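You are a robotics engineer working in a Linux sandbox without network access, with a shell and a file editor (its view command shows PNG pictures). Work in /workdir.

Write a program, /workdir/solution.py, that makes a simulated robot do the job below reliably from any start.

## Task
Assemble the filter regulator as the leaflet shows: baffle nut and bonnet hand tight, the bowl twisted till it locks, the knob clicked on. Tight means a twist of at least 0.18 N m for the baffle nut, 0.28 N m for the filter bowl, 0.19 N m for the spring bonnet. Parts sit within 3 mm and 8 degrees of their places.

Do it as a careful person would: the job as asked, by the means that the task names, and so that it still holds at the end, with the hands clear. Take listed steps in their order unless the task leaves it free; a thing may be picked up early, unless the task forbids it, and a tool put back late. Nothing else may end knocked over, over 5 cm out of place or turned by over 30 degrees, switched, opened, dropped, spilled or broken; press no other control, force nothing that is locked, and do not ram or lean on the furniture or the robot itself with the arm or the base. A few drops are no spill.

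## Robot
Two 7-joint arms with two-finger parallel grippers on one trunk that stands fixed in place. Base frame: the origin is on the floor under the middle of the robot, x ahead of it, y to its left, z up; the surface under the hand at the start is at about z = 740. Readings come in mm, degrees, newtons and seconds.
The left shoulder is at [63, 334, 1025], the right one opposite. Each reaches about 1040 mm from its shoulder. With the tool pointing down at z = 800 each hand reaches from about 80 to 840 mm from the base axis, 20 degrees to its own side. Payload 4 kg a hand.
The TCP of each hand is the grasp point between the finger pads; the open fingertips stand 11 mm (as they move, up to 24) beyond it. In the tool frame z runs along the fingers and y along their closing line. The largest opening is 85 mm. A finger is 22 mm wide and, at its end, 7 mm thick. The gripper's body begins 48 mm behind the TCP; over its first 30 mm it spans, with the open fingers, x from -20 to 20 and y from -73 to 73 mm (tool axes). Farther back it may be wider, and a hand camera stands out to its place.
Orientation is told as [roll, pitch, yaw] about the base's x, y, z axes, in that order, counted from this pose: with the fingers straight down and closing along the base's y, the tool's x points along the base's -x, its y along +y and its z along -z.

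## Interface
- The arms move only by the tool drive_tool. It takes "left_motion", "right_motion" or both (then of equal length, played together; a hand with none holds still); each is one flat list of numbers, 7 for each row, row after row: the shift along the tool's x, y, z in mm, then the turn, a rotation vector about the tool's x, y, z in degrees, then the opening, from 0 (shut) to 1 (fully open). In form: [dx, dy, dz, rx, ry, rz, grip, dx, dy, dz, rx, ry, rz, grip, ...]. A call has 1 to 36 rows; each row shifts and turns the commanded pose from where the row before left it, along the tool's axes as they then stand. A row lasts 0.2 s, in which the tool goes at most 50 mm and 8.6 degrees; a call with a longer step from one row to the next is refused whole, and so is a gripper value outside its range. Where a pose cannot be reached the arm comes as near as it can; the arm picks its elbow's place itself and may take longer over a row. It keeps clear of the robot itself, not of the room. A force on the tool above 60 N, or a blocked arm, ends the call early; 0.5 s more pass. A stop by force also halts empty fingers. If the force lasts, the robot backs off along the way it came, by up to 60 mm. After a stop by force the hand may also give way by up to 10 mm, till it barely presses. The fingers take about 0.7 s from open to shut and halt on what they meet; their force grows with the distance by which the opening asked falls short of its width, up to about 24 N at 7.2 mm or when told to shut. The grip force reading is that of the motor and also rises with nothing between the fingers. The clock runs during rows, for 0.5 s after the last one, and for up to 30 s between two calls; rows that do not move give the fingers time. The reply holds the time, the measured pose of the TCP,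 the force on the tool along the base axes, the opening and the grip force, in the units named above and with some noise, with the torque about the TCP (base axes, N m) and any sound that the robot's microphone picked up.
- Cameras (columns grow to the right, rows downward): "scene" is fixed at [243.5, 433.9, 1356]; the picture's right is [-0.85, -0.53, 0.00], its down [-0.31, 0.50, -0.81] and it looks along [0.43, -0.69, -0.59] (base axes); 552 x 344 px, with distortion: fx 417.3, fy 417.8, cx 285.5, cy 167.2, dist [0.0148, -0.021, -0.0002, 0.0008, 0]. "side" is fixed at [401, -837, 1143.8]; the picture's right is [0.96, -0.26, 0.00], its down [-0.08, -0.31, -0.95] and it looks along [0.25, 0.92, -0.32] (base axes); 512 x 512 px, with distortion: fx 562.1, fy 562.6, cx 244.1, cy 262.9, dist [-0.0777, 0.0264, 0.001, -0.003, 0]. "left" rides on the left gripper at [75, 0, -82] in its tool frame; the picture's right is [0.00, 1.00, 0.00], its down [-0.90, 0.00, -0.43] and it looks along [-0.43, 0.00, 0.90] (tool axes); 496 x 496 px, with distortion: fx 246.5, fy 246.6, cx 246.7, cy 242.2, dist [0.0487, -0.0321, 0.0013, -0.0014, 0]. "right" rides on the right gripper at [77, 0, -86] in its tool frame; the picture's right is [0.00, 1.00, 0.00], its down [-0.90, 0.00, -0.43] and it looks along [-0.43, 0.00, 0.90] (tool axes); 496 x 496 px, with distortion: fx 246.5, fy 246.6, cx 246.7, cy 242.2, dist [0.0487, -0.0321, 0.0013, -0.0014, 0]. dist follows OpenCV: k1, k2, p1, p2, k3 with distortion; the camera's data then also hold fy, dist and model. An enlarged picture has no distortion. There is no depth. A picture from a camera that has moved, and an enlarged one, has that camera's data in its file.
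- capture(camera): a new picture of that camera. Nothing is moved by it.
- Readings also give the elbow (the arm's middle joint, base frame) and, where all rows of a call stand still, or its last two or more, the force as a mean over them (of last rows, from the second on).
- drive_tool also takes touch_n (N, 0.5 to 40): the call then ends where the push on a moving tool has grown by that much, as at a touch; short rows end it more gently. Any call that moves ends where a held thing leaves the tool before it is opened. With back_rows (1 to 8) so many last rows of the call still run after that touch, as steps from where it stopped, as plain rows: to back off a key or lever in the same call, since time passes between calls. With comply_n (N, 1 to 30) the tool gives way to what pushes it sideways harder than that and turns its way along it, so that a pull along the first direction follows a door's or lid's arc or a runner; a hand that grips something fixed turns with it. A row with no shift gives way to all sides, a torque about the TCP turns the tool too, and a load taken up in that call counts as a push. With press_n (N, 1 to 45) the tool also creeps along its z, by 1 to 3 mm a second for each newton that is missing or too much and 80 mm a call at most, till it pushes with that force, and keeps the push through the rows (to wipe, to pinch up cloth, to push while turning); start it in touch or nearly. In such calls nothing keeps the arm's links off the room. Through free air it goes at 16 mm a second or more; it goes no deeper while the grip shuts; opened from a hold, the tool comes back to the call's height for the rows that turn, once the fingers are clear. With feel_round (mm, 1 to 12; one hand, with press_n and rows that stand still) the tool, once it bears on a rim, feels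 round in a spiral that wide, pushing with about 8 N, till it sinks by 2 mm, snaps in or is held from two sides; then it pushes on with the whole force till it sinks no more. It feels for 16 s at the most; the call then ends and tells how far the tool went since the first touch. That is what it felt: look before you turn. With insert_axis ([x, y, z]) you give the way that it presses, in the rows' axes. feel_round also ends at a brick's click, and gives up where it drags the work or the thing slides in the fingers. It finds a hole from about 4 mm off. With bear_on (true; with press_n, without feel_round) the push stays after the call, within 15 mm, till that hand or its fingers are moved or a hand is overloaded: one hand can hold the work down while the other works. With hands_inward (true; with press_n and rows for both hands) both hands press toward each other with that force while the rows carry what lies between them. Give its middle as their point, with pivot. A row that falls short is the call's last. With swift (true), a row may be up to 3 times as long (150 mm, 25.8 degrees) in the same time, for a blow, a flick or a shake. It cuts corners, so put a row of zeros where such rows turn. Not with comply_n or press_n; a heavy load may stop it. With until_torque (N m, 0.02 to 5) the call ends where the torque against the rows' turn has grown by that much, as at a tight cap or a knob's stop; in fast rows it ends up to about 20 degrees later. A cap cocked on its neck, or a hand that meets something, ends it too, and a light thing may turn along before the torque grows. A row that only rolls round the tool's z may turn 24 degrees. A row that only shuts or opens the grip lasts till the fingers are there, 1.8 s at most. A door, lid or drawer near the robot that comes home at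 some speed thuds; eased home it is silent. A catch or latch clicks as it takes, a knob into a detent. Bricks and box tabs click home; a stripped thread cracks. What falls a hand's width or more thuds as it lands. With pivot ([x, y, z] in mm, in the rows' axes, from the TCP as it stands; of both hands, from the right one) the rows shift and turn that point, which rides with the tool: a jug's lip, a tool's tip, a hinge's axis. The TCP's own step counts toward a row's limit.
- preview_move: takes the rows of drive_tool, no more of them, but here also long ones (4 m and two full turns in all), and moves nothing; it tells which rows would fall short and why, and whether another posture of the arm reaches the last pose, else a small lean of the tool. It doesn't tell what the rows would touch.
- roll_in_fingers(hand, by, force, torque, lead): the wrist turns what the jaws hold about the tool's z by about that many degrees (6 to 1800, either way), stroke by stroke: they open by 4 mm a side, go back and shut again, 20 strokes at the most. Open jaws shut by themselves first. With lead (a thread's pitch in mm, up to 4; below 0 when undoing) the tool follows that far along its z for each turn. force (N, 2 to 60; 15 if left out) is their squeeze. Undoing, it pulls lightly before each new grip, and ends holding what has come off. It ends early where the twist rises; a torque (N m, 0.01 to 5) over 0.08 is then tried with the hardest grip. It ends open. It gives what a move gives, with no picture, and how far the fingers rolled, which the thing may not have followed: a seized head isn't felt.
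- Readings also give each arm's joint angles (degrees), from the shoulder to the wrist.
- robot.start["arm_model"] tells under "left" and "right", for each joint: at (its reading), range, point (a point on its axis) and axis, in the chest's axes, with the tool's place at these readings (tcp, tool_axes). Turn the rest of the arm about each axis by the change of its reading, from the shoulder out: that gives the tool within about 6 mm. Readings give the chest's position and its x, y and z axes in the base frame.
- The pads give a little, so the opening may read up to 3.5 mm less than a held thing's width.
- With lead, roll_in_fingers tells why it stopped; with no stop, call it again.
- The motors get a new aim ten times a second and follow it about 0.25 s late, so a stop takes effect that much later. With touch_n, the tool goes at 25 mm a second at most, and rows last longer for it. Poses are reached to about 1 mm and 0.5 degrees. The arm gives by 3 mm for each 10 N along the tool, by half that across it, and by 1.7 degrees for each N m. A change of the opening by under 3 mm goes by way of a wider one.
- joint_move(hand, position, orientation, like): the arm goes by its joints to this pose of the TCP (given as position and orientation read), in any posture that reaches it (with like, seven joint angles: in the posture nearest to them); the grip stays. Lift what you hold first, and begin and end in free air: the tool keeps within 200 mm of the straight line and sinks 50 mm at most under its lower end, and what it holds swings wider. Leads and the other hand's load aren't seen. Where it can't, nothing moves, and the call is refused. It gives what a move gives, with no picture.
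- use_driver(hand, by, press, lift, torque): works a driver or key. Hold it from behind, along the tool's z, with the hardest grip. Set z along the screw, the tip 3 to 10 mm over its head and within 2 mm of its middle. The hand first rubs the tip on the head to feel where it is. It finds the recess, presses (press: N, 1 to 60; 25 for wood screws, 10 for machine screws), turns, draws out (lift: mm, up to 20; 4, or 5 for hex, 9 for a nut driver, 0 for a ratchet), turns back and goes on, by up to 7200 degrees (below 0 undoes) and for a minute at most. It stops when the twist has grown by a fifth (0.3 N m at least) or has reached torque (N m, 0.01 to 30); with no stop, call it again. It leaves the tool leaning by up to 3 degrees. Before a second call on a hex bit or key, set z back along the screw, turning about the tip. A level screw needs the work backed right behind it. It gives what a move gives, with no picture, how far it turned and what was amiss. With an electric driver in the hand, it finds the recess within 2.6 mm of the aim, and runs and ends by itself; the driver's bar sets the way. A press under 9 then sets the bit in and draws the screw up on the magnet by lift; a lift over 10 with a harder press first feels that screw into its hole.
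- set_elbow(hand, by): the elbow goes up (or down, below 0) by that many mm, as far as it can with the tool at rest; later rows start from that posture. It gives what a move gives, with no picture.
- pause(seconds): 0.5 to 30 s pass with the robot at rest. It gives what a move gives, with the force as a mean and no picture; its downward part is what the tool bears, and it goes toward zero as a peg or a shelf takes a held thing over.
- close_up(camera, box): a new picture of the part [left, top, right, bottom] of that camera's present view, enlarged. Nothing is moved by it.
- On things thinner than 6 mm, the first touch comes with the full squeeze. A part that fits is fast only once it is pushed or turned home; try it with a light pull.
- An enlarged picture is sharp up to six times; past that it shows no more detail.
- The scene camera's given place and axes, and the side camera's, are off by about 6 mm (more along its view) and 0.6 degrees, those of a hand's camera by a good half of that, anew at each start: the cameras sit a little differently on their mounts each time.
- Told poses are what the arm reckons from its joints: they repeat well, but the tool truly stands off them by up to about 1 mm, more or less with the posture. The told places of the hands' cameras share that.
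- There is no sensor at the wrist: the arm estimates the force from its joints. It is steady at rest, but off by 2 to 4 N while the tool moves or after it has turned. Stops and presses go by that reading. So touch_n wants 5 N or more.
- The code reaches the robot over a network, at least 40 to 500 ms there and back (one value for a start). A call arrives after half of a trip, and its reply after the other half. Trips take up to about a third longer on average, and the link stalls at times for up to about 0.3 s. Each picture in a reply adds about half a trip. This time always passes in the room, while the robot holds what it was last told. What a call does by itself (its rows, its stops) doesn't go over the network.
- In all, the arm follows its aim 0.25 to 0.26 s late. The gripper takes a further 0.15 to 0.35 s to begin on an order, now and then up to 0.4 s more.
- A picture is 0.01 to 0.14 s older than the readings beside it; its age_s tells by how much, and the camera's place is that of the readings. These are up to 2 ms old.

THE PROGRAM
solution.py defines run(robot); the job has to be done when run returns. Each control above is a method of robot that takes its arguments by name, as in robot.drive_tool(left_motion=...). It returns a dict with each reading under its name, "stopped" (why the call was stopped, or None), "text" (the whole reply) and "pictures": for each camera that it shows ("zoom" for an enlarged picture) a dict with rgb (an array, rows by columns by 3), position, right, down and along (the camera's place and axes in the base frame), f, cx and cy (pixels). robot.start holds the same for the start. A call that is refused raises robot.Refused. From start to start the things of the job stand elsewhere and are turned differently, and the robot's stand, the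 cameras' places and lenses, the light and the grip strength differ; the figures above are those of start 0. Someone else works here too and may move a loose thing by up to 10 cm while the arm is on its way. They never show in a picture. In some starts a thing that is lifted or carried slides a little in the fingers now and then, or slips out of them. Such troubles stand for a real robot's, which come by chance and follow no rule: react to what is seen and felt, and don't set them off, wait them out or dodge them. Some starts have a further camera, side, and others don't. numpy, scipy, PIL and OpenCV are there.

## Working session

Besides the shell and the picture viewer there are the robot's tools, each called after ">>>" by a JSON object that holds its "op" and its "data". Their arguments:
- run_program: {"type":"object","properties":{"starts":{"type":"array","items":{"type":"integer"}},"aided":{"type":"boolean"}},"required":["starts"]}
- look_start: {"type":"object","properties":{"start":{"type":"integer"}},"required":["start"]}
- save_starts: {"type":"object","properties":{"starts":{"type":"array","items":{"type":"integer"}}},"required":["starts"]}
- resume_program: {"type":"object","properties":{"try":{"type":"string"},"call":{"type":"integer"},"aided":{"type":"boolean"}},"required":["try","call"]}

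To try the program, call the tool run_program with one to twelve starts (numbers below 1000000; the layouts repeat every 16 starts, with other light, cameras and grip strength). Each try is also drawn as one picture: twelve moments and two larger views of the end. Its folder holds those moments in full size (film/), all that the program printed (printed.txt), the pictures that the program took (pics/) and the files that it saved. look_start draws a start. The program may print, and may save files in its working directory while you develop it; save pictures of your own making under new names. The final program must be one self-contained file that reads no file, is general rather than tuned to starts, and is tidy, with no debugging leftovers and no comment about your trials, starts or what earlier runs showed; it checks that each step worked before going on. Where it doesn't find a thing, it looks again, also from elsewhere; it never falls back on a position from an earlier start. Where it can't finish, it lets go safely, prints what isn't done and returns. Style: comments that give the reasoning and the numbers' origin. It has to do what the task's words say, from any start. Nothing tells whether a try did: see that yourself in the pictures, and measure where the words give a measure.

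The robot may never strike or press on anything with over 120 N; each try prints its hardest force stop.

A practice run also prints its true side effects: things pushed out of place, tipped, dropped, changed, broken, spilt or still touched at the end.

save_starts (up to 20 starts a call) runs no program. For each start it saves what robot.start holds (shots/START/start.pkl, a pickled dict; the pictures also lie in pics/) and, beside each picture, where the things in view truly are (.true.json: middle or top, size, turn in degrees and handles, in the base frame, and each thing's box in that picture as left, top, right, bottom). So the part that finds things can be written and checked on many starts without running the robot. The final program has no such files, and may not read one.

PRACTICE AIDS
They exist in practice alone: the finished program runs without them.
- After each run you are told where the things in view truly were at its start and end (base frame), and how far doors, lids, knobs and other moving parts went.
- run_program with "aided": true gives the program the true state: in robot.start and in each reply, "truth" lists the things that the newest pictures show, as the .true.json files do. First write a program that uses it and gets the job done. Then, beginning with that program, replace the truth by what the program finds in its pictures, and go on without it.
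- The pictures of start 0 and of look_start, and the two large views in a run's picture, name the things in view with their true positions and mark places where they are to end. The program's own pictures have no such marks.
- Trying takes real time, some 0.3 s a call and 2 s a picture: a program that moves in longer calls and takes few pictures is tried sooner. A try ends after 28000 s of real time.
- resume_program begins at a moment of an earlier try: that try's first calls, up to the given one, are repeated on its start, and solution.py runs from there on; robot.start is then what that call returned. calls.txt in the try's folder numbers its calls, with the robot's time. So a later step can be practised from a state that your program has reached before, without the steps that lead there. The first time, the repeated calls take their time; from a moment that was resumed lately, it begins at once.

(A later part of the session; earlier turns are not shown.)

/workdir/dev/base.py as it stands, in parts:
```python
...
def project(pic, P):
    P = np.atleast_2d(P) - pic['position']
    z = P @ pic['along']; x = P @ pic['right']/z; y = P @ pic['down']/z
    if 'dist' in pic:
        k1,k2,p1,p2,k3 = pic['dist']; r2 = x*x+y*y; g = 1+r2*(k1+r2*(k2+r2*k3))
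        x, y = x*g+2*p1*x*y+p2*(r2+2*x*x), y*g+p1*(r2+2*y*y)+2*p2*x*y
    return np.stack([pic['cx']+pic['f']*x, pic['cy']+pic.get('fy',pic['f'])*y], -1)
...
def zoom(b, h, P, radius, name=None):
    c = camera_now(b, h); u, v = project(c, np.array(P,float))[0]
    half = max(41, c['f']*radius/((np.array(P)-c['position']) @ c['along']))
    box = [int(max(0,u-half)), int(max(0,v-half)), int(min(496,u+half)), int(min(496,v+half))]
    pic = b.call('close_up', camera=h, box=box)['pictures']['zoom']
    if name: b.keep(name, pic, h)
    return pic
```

View /workdir/pics/m1.png

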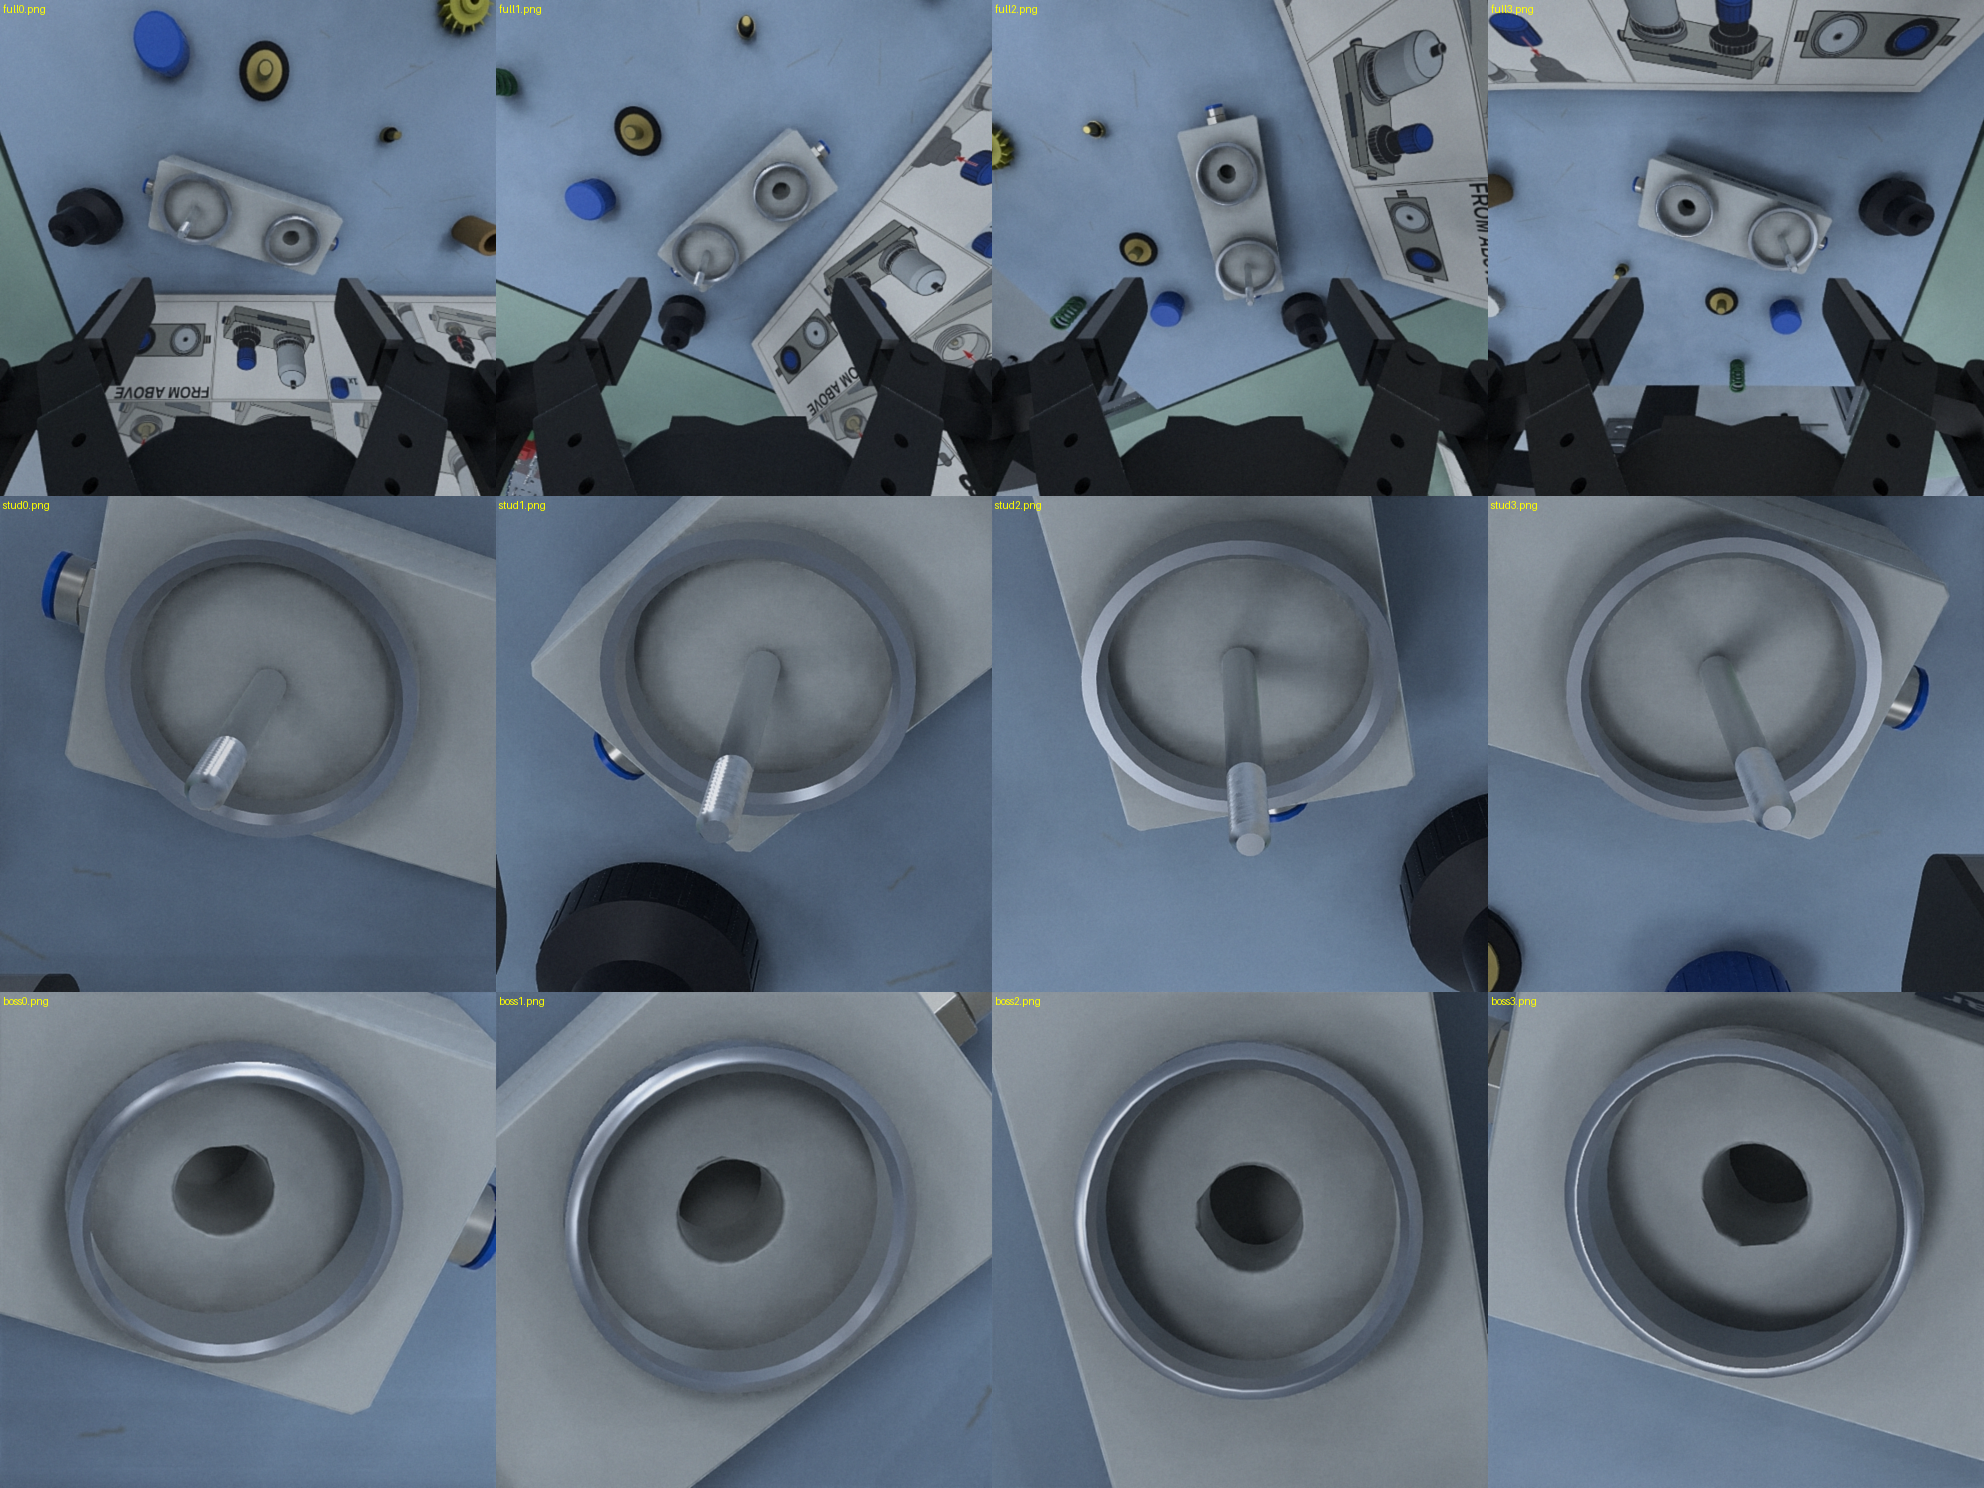

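View /workdir/pics/m2.png

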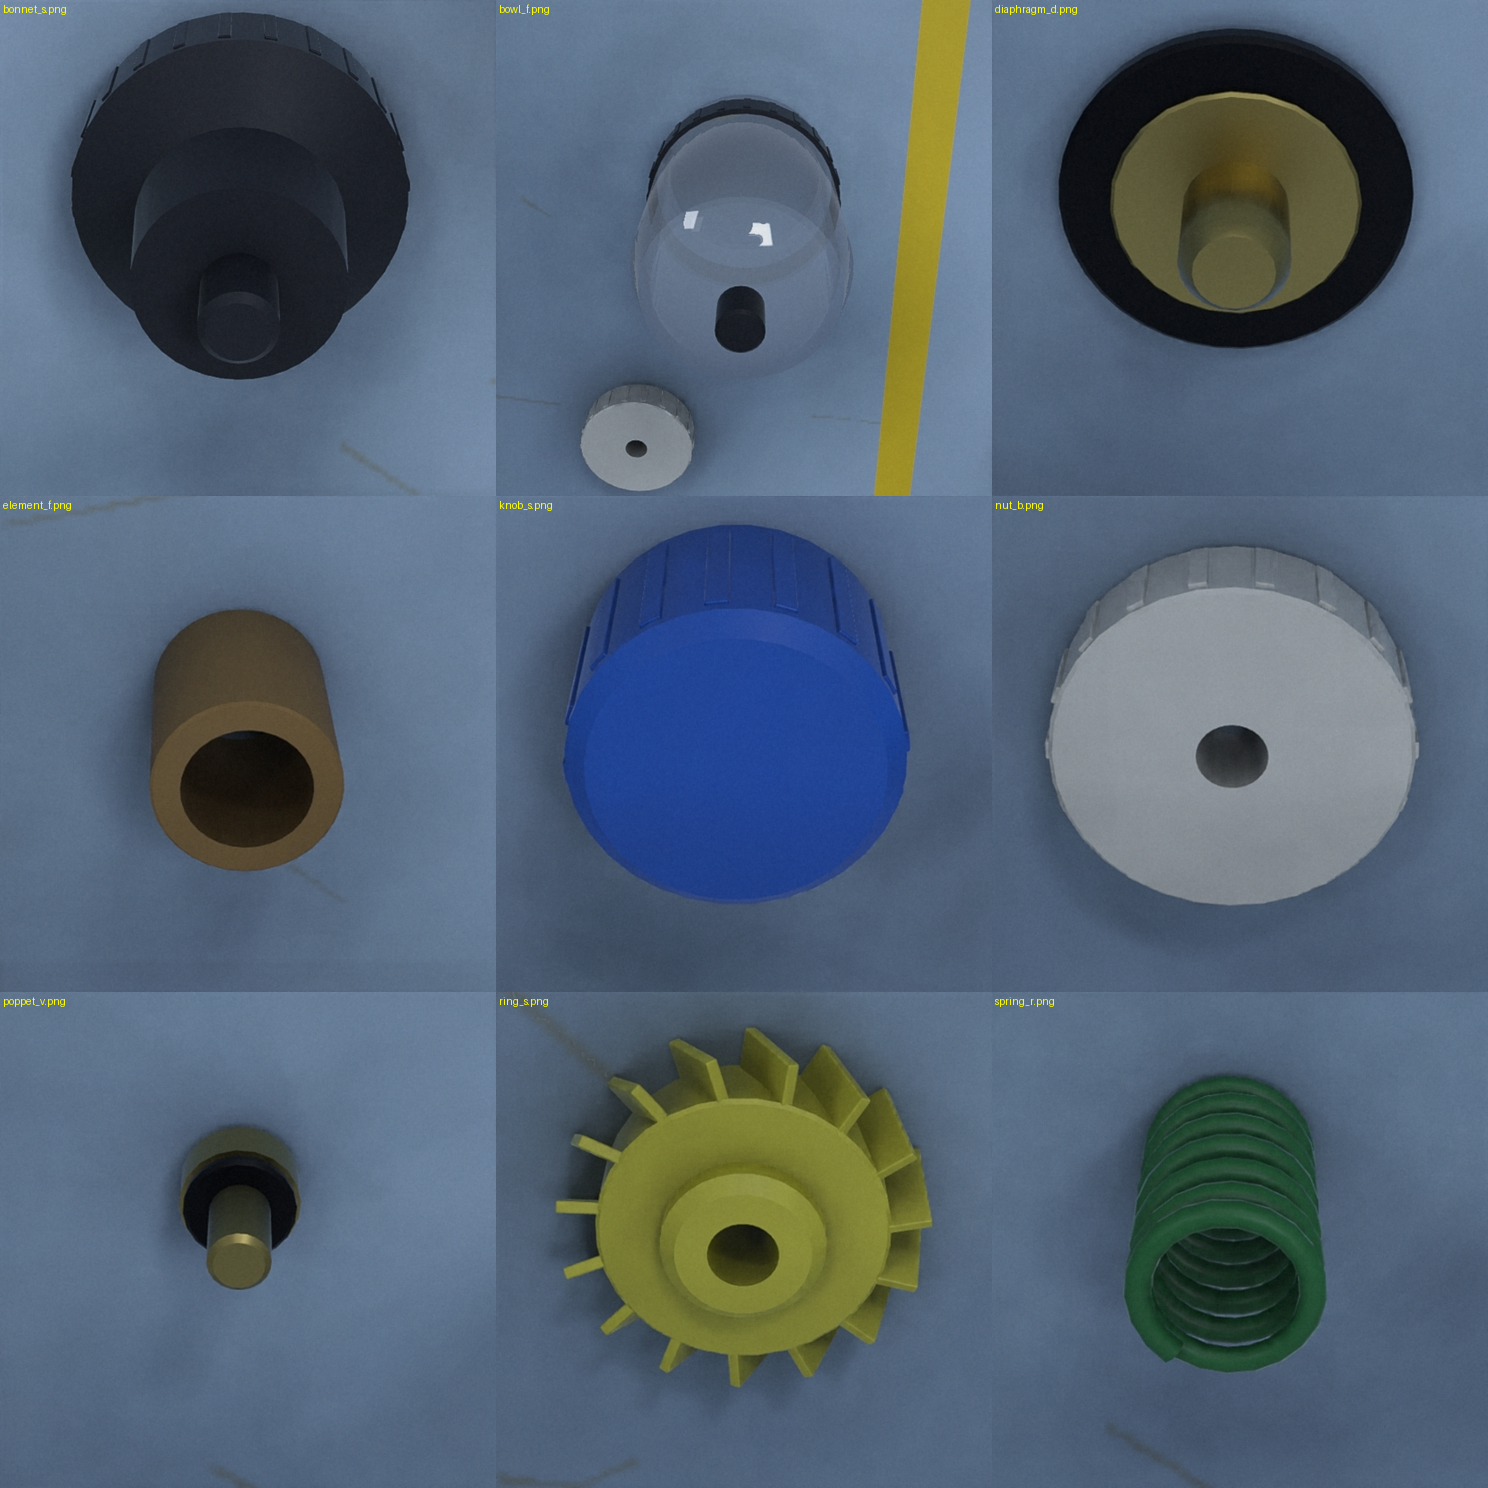

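```bash
cd /workdir; cat > /tmp/reach.py <<'E'
import json,glob,numpy as np
names=["swirl ring","filter element","baffle nut","filter bowl","valve poppet","diaphragm","range spring","spring bonnet","setting knob"]
S={'L':np.array([60,330]),'R':np.array([60,-330])}
for i in range(16):
    T={}
    for f in glob.glob(f'shots/{i}/pics/*.true.json'):
        for th in json.load(open(f))['things']: T[th['name']]=th
    H=T['regulator head'];a=np.radians(H['yaw']);u=np.array([np.cos(a),np.sin(a)]);c=np.array(H['centre'][:2])
    d=lambda p,k:int(np.linalg.norm(p-S[k]))
    L=T.get('regulator leaflet')
    print(i,'stud L/R',d(c-42*u,'L'),d(c-42*u,'R'),'boss',d(c+42*u,'L'),d(c+42*u,'R'),' far:',[(n.split()[-1],min(d(np.array(T[n]['centre'][:2]),k) for k in S)) for n in names if min(d(np.array(T[n]['centre'][:2]),k) for k in S)>700], L and (L['centre'],L['size'],L['yaw']))
E
python3 /tmp/reach.py
cat > /tmp/cal0.py <<'E'
import pickle,numpy as np,sys
sys.path.insert(0,'dev')
from base import *
from scipy.optimize import least_squares
R='runs/004_start0/'
top=[(205,299),(219,335),(258,349),(289,321)];hole=[(223,198),(235,217),(258,225),(269,201)];foot=[(270,188),(267,170),(246,168),(226,175)]
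def corr(p,x):
    t,Rt=p['tool'];q=dict(p);Q=Rt@Rot.from_rotvec(x[3:6],degrees=True).as_matrix()@Rt.T
    q['position']=p['position']+Rt@x[:3]
    for k in('right','down','along'):q[k]=Q@p[k]
    return q
S=[pickle.load(open(R+f'stud{k}.pkl','rb')) for k in range(4)];B=[pickle.load(open(R+f'boss{k}.pkl','rb')) for k in range(4)]
def res(x):
    r=[]
    for k in range(4):
        r+=list(project(corr(S[k],x),[x[6],x[7],827])[0]-top[k])+list(project(corr(S[k],x),[x[6],x[7],x[10]])[0]-foot[k])+list(project(corr(B[k],x),[x[8],x[9],x[10]])[0]-hole[k])
    return np.array(r+list(x[:3]/3)+list(x[3:6]/.35))
o=least_squares(res,[0]*6+[695,-234,721,-154,772]);print(o.x.round(2),np.abs(o.fun).max())
for p in S[:2]: print(p['f'],p['cx'],p['cy'],p['tool'][1].T@(p['position']-p['tool'][0]),p['tool'][1].T@p['along'])
E
python3 /tmp/cal0.py
```

```text
0 stud L/R 849 642 boss 819 683  far: [('element', 735)] None
1 stud L/R 623 675 boss 707 726  far: [] None
2 stud L/R 595 624 boss 679 655  far: [('poppet', 715), ('diaphragm', 715), ('knob', 746)] None
3 stud L/R 678 707 boss 746 705  far: [('nut', 766), ('spring', 722)] None
4 stud L/R 722 644 boss 775 728  far: [('poppet', 748)] None
5 stud L/R 657 706 boss 700 668  far: [('poppet', 738)] None
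6 stud L/R 740 682 boss 721 737  far: [('poppet', 719)] None
7 stud L/R 796 679 boss 773 730  far: [('poppet', 756), ('spring', 748)] None
8 stud L/R 708 797 boss 643 717  far: [('ring', 702)] None
9 stud L/R 783 727 boss 814 686  far: [] None
10 stud L/R 708 775 boss 756 750  far: [] None
11 stud L/R 716 777 boss 710 706  far: [('poppet', 732), ('knob', 701)] None
12 stud L/R 731 657 boss 798 738  far: [('diaphragm', 757), ('knob', 713)] None
13 stud L/R 711 689 boss 778 770  far: [('bowl', 717), ('bonnet', 715)] None
14 stud L/R 676 733 boss 712 691  far: [] None
15 stud L/R 787 702 boss 837 680  far: [('knob', 765)] None
[-3.1700e+00  1.4000e-01 -3.8900e+00 -1.6000e-01  3.6000e-01 -3.0000e-02
  6.9581e+02 -2.3450e+02  7.2218e+02 -1.5459e+02  7.7339e+02] 2.925703452867481
1057.1 484.1 329.8 [ 77.30240215   0.4162841  -86.33009515] [-4.34345982e-01 -6.19589347e-04  9.00789628e-01]
1169.3 436.9 119.6 [ 76.61167211   0.40832042 -86.13579379] [-0.43041051  0.00107141  0.90265434]
```

```bash
cd /workdir; cat > dev/hough.py <<'E'
import pickle,numpy as np,sys,cv2
sys.path.insert(0,'dev')
from base import *
X=np.array([-3.17,.14,-3.89,-.16,.36,-.03])
def load(f,x=X):
    p=pickle.load(open(f,'rb'))
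    t,Rt=p['tool'];q=dict(p);Q=Rt@Rot.from_rotvec(x[3:6],degrees=True).as_matrix()@Rt.T
    q['position']=p['position']+Rt@x[:3]
    for k in('right','down','along'):q[k]=Q@p[k]
    return q
def ortho(p,c,z,u,half=(100,50),res=0.125):
    v=np.array([-u[1],u[0]])
    a,b=np.meshgrid(np.arange(-half[0],half[0],res),np.arange(half[1],-half[1],-res))
    P=np.stack([c[0]+a*u[0]+b*v[0],c[1]+a*u[1]+b*v[1],z+0*a],-1).reshape(-1,3)
    uv=project(p,P).reshape(a.shape+(2,)).astype('f4')
    return cv2.remap(p['rgb'],uv[...,0],uv[...,1],cv2.INTER_CUBIC)
def rzmap(ps,c,rs,zs):
    out=np.zeros((len(zs),len(rs)))
    ph=np.radians(np.arange(0,360,3.))
    for p in ps:
        im=cv2.GaussianBlur(np.sqrt(p['rgb'].astype('f4')),(0,0),0.8)
        gx=cv2.Sobel(im,-1,1,0)/8;gy=cv2.Sobel(im,-1,0,1)/8
        for i,z in enumerate(zs):
            P=np.stack([c[0]+rs[:,None]*np.cos(ph),c[1]+rs[:,None]*np.sin(ph),740+z+0*rs[:,None]*ph],-1)
            uv=project(p,P.reshape(-1,3)).reshape(len(rs),len(ph),2).astype('f4')
            t=np.roll(uv,-1,1)-np.roll(uv,1,1);t/=np.linalg.norm(t,axis=2,keepdims=True)+1e-9
            g=cv2.remap(gx,uv[...,0],uv[...,1],1)*t[...,1:2]-cv2.remap(gy,uv[...,0],uv[...,1],1)*t[...,0:1]
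            out[i]+=np.tanh(np.linalg.norm(g,axis=2)/0.25).mean(1)
    return out/len(ps)
def peaks(m,rs,zs,n=10):
    from scipy.ndimage import maximum_filter
    k=np.argwhere((maximum_filter(m,size=(15,7))==m))
    k=sorted(k,key=lambda a:-m[a[0],a[1]])[:n]
    return [(round(float(rs[j]),1),round(float(zs[i]),1),round(float(m[i,j]),2)) for i,j in k]
if __name__=='__main__':
    R='runs/004_start0/'
    rs=np.arange(1,30,.1);zs=np.arange(10,92,.1)
    for n,c in(('stud',(695.81,-234.5)),('boss',(722.18,-154.59))):
        m=rzmap([load(R+f'{n}{k}.pkl') for k in range(4)],c,rs,zs);print(n,peaks(m,rs,zs,12))
    c=np.array([695.81+722.18,-234.5-154.59])/2;u=np.array([722.18-695.81,234.5-154.59]);print(np.linalg.norm(u));u/=np.linalg.norm(u)
    im=np.vstack([ortho(load(R+f'{n}.pkl'),c,773.4,u,(100,40),0.125) for n in('stud3','boss2','full0')])
    for x in range(0,1600,80):cv2.line(im,(x,0),(x,1919),(255,255,0),1) if x%400==0 else [cv2.line(im,(x,y-6),(x,y+6),(255,255,0),1) for y in (320,960,1600)]
    for y in range(0,1920,80):cv2.line(im,(790,y),(810,y),(255,255,0),1)
    Image.fromarray(im).resize((1200,1440)).save('pics/m1.png')
E
python3 dev/hough.py
```

```text
stud [(28.9, 41.8, 0.85), (24.6, 40.0, 0.82), (2.2, 87.1, 0.81), (26.2, 41.7, 0.78), (3.1, 70.5, 0.76), (3.2, 85.4, 0.73), (2.0, 68.5, 0.65), (3.2, 76.0, 0.64), (3.2, 77.2, 0.63), (3.3, 78.4, 0.61), (23.0, 34.6, 0.6), (3.3, 80.4, 0.6)]
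boss [(7.2, 33.1, 0.96), (21.2, 43.7, 0.88), (20.0, 42.6, 0.84), (23.0, 42.9, 0.83), (19.9, 33.8, 0.76), (20.3, 32.6, 0.75), (20.7, 40.8, 0.66), (23.2, 40.0, 0.64), (23.2, 36.5, 0.61), (21.9, 38.6, 0.57), (21.4, 27.8, 0.55), (21.0, 24.3, 0.55)]
84.14858881763853
```

View /workdir/pics/m1.png

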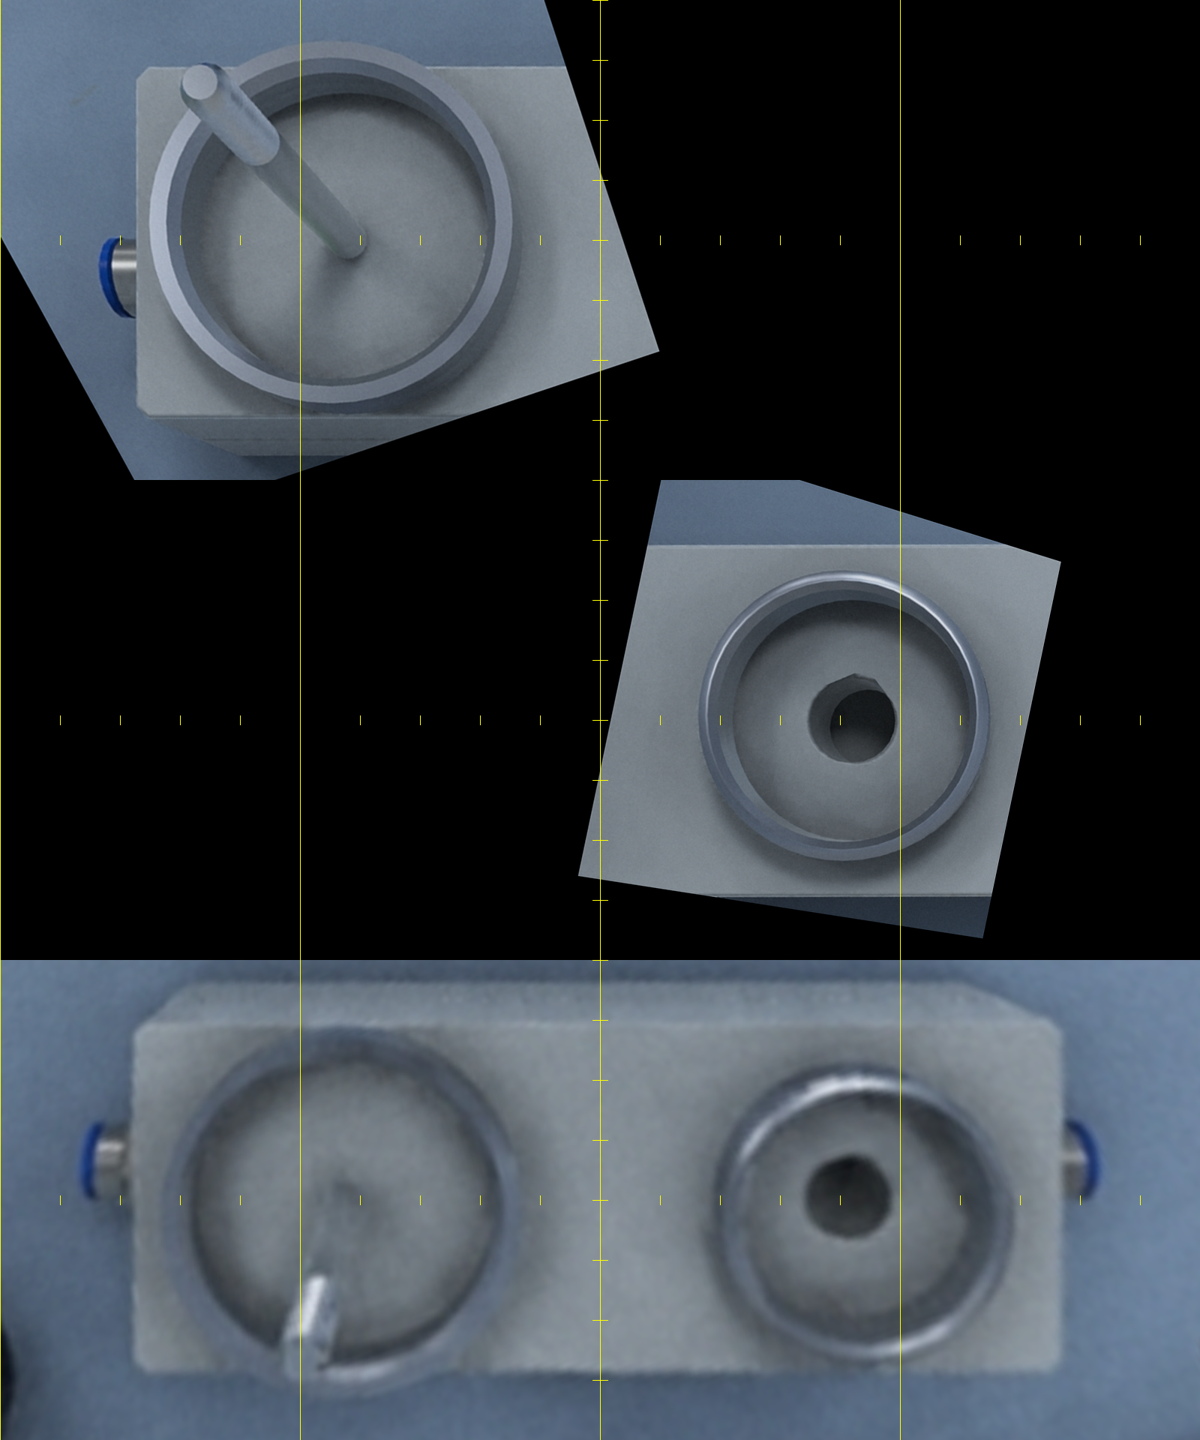

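```bash
cd /workdir; cat > /tmp/parts.py <<'E'
import sys;sys.path.insert(0,'dev')
from hough import *
R='runs/004_start0/'
def back(p,uv,z):
    d=p['along']+p['right']*(uv[0]-p['cx'])/p['f']+p['down']*(uv[1]-p['cy'])/p['f']
    return p['position']+d*(z-p['position'][2])/d[2]
D={'ring_s':((247,262),13),'element_f':((247,292),32),'nut_b':((240,260),10),'knob_s':((240,274),22),'poppet_v':((238,272),18),'diaphragm_d':((242,271),17),'bonnet_s':((238,332),51),'bowl_f':((244,330),82),'spring_r':((234,298),31)}
ims=[]
for n,(uv,z) in D.items():
    p=load(R+n+'.pkl');c=back(p,uv,740+z)
    rs=np.arange(1,28,.1);zs=np.arange(-2,z+3,.1)
    m=rzmap([p],c,rs,zs);print(n,c.round(1),peaks(m,rs,zs,8))
E
python3 /tmp/parts.py
cat > /tmp/side.py <<'E'
import sys;sys.path.insert(0,'dev')
from hough import *
import json,glob
# vertical-plane rectification through each part's axis, from the side camera's close-ups
R='runs/002_start0/pics/'
def L(k):
    p=json.load(open(R+f'{k:03d}_zoom.json'));p={a:np.array(b) for a,b in p.items()};p['rgb']=np.array(Image.open(R+f'{k:03d}_zoom.png').convert('RGB'));return p
print(sorted(glob.glob(R+'*zoom.png')))
E
python3 /tmp/side.py; cat runs/002_start0/calls.txt
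```

```text
ring_s [559.8 -44.7 753. ] [(3.7, 13.3, 1.0), (15.7, 8.5, 0.95), (8.7, 11.6, 0.85), (2.5, 10.6, 0.76), (7.2, 13.2, 0.76), (9.2, 9.9, 0.67), (20.1, 1.8, 0.62), (1.1, 8.1, 0.6)]
element_f [726.3  15.9 772. ] [(9.3, 32.4, 1.0), (13.4, 31.9, 0.97), (1.0, 15.7, 0.87), (13.7, 0.4, 0.67), (2.2, 18.1, 0.58), (6.7, 26.8, 0.55), (3.4, 20.3, 0.53), (3.4, 11.0, 0.53)]
nut_b [605.1  72.6 750. ] [(3.5, 10.1, 1.0), (17.9, 9.7, 0.98), (1.0, 5.1, 0.7), (18.5, 1.4, 0.54), (17.8, -0.7, 0.52), (20.3, 6.0, 0.51), (19.5, 3.8, 0.47), (1.5, 12.9, 0.47)]
knob_s [ 589.6 -251.2  762. ] [(16.8, 20.7, 0.94), (14.6, 22.8, 0.64), (16.9, 0.0, 0.59), (16.3, -2.0, 0.57), (21.7, 12.8, 0.41), (19.7, 15.7, 0.4), (17.1, 11.4, 0.4), (17.2, 4.6, 0.4)]
poppet_v [644.9 -79.9 758. ] [(3.2, 17.6, 1.0), (2.5, 18.2, 0.86), (6.2, 5.5, 0.86), (3.3, 8.0, 0.85), (6.7, 0.6, 0.74), (6.9, 1.9, 0.74), (6.2, -0.8, 0.72), (1.0, 12.6, 0.7)]
diaphragm_d [ 603.  -181.3  757. ] [(13.7, 3.1, 1.0), (19.5, 1.9, 1.0), (4.2, 17.3, 0.88), (18.9, 2.7, 0.8), (6.0, 14.0, 0.79), (15.2, 8.5, 0.63), (5.8, 3.8, 0.59), (17.5, 5.0, 0.55)]
bonnet_s [ 714.7 -334.9  791. ] [(5.3, 49.9, 0.91), (14.8, 39.4, 0.84), (26.4, 11.9, 0.79), (4.2, 51.0, 0.72), (5.4, 39.6, 0.62), (16.0, 20.6, 0.61), (1.0, 41.9, 0.58), (4.8, 38.1, 0.58)]
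bowl_f [519.4 105.3 822. ] [(4.8, 82.4, 0.93), (24.5, 5.3, 0.82), (5.0, 74.0, 0.77), (4.9, 73.0, 0.76), (4.6, 72.2, 0.76), (3.5, 69.9, 0.76), (23.4, 8.2, 0.73), (25.2, 17.0, 0.72)]
spring_r [ 502.9 -199.7  771. ] [(7.0, 31.0, 0.89), (9.8, 30.7, 0.83), (9.8, 15.9, 0.81), (9.5, 14.9, 0.81), (9.7, 20.0, 0.8), (7.3, 29.4, 0.79), (9.9, 0.0, 0.79), (6.4, 25.8, 0.79)]
['runs/002_start0/pics/001_zoom.png', 'runs/002_start0/pics/002_zoom.png', 'runs/002_start0/pics/003_zoom.png', 'runs/002_start0/pics/004_zoom.png', 'runs/002_start0/pics/005_zoom.png', 'runs/002_start0/pics/006_zoom.png', 'runs/002_start0/pics/007_zoom.png', 'runs/002_start0/pics/008_zoom.png', 'runs/002_start0/pics/010_zoom.png', 'runs/002_start0/pics/011_zoom.png']
1 0.3 s close_up
2 1.0 s close_up
3 1.7 s close_up
4 2.4 s close_up
5 3.1 s close_up
6 3.9 s close_up
7 4.6 s close_up
8 5.5 s close_up
9 6.3 s close_up
10 7.1 s close_up
```

```bash
cd /workdir; cat > /tmp/side.py <<'E'
import sys;sys.path.insert(0,'dev')
from hough import *
import json,glob
R='runs/002_start0/pics/'
def L(k):
    p=json.load(open(R+f'{k:03d}_zoom.json'));p={a:np.array(b) for a,b in p.items()};p['rgb']=np.array(Image.open(R+f'{k:03d}_zoom.png').convert('RGB'));return p
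items=[(7,(714.7,-334.9),51,(790-512,148)),(10,(519.4,105.3),82,(141,580-512)),(6,(695.8,-234.5),87,(259,76)),(10,(559.8,-44.7),13,(348,930-512)),(10,(605.1,72.6),10,(405,780-512)),(8,(603,-181.3),17,(1406-1024,198)),(8,(589.6,-251.2),22,(1434-1024,305)),(8,(502.9,-199.7),31,(1111-1024,234)),(11,(644.9,-79.9),18,(680-512,843-512))]
out=[]
for k,c,h,uv in items:
    p=L(k);d=np.array(uv)-project(p,[c[0],c[1],740+h])[0];p['cx']=p['cx']+d[0];p['cy']=p['cy']+d[1]
    w=np.array([c[0],c[1],0])-p['position'];w[2]=0;w/=np.linalg.norm(w);s=np.array([w[1],-w[0],0])
    W=32 if h>40 else 24; top=92 if h>40 else 40
    a,z=np.meshgrid(np.arange(-W,W,.125),np.arange(top,-12,-.125))
    P=np.array([c[0],c[1],740])+a[...,None]*s+z[...,None]*np.array([0,0,1])
    q=project(p,P.reshape(-1,3)).reshape(a.shape+(2,)).astype('f4')
    im=cv2.remap(p['rgb'],q[...,0],q[...,1],cv2.INTER_CUBIC);im=(255*(im/255.)**0.6).astype('u1')
    for zz in range(0,top,5):
        y=int((top-zz)*8)
        for r in range(-30,31,5): cv2.circle(im,(int((r+W)*8),y),1,(255,0,0),-1)
        if zz%10==0:cv2.putText(im,str(zz),(2,y),0,.4,(255,255,0))
    out.append(im)
A=np.hstack(out[:3]);B=np.vstack([np.hstack(out[3:7]),np.hstack(out[7:]+[0*out[3]]*2)])
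Image.fromarray(np.vstack([A,B])).save('pics/m1.png')
E
python3 /tmp/side.py
```

```text
(no output)
```

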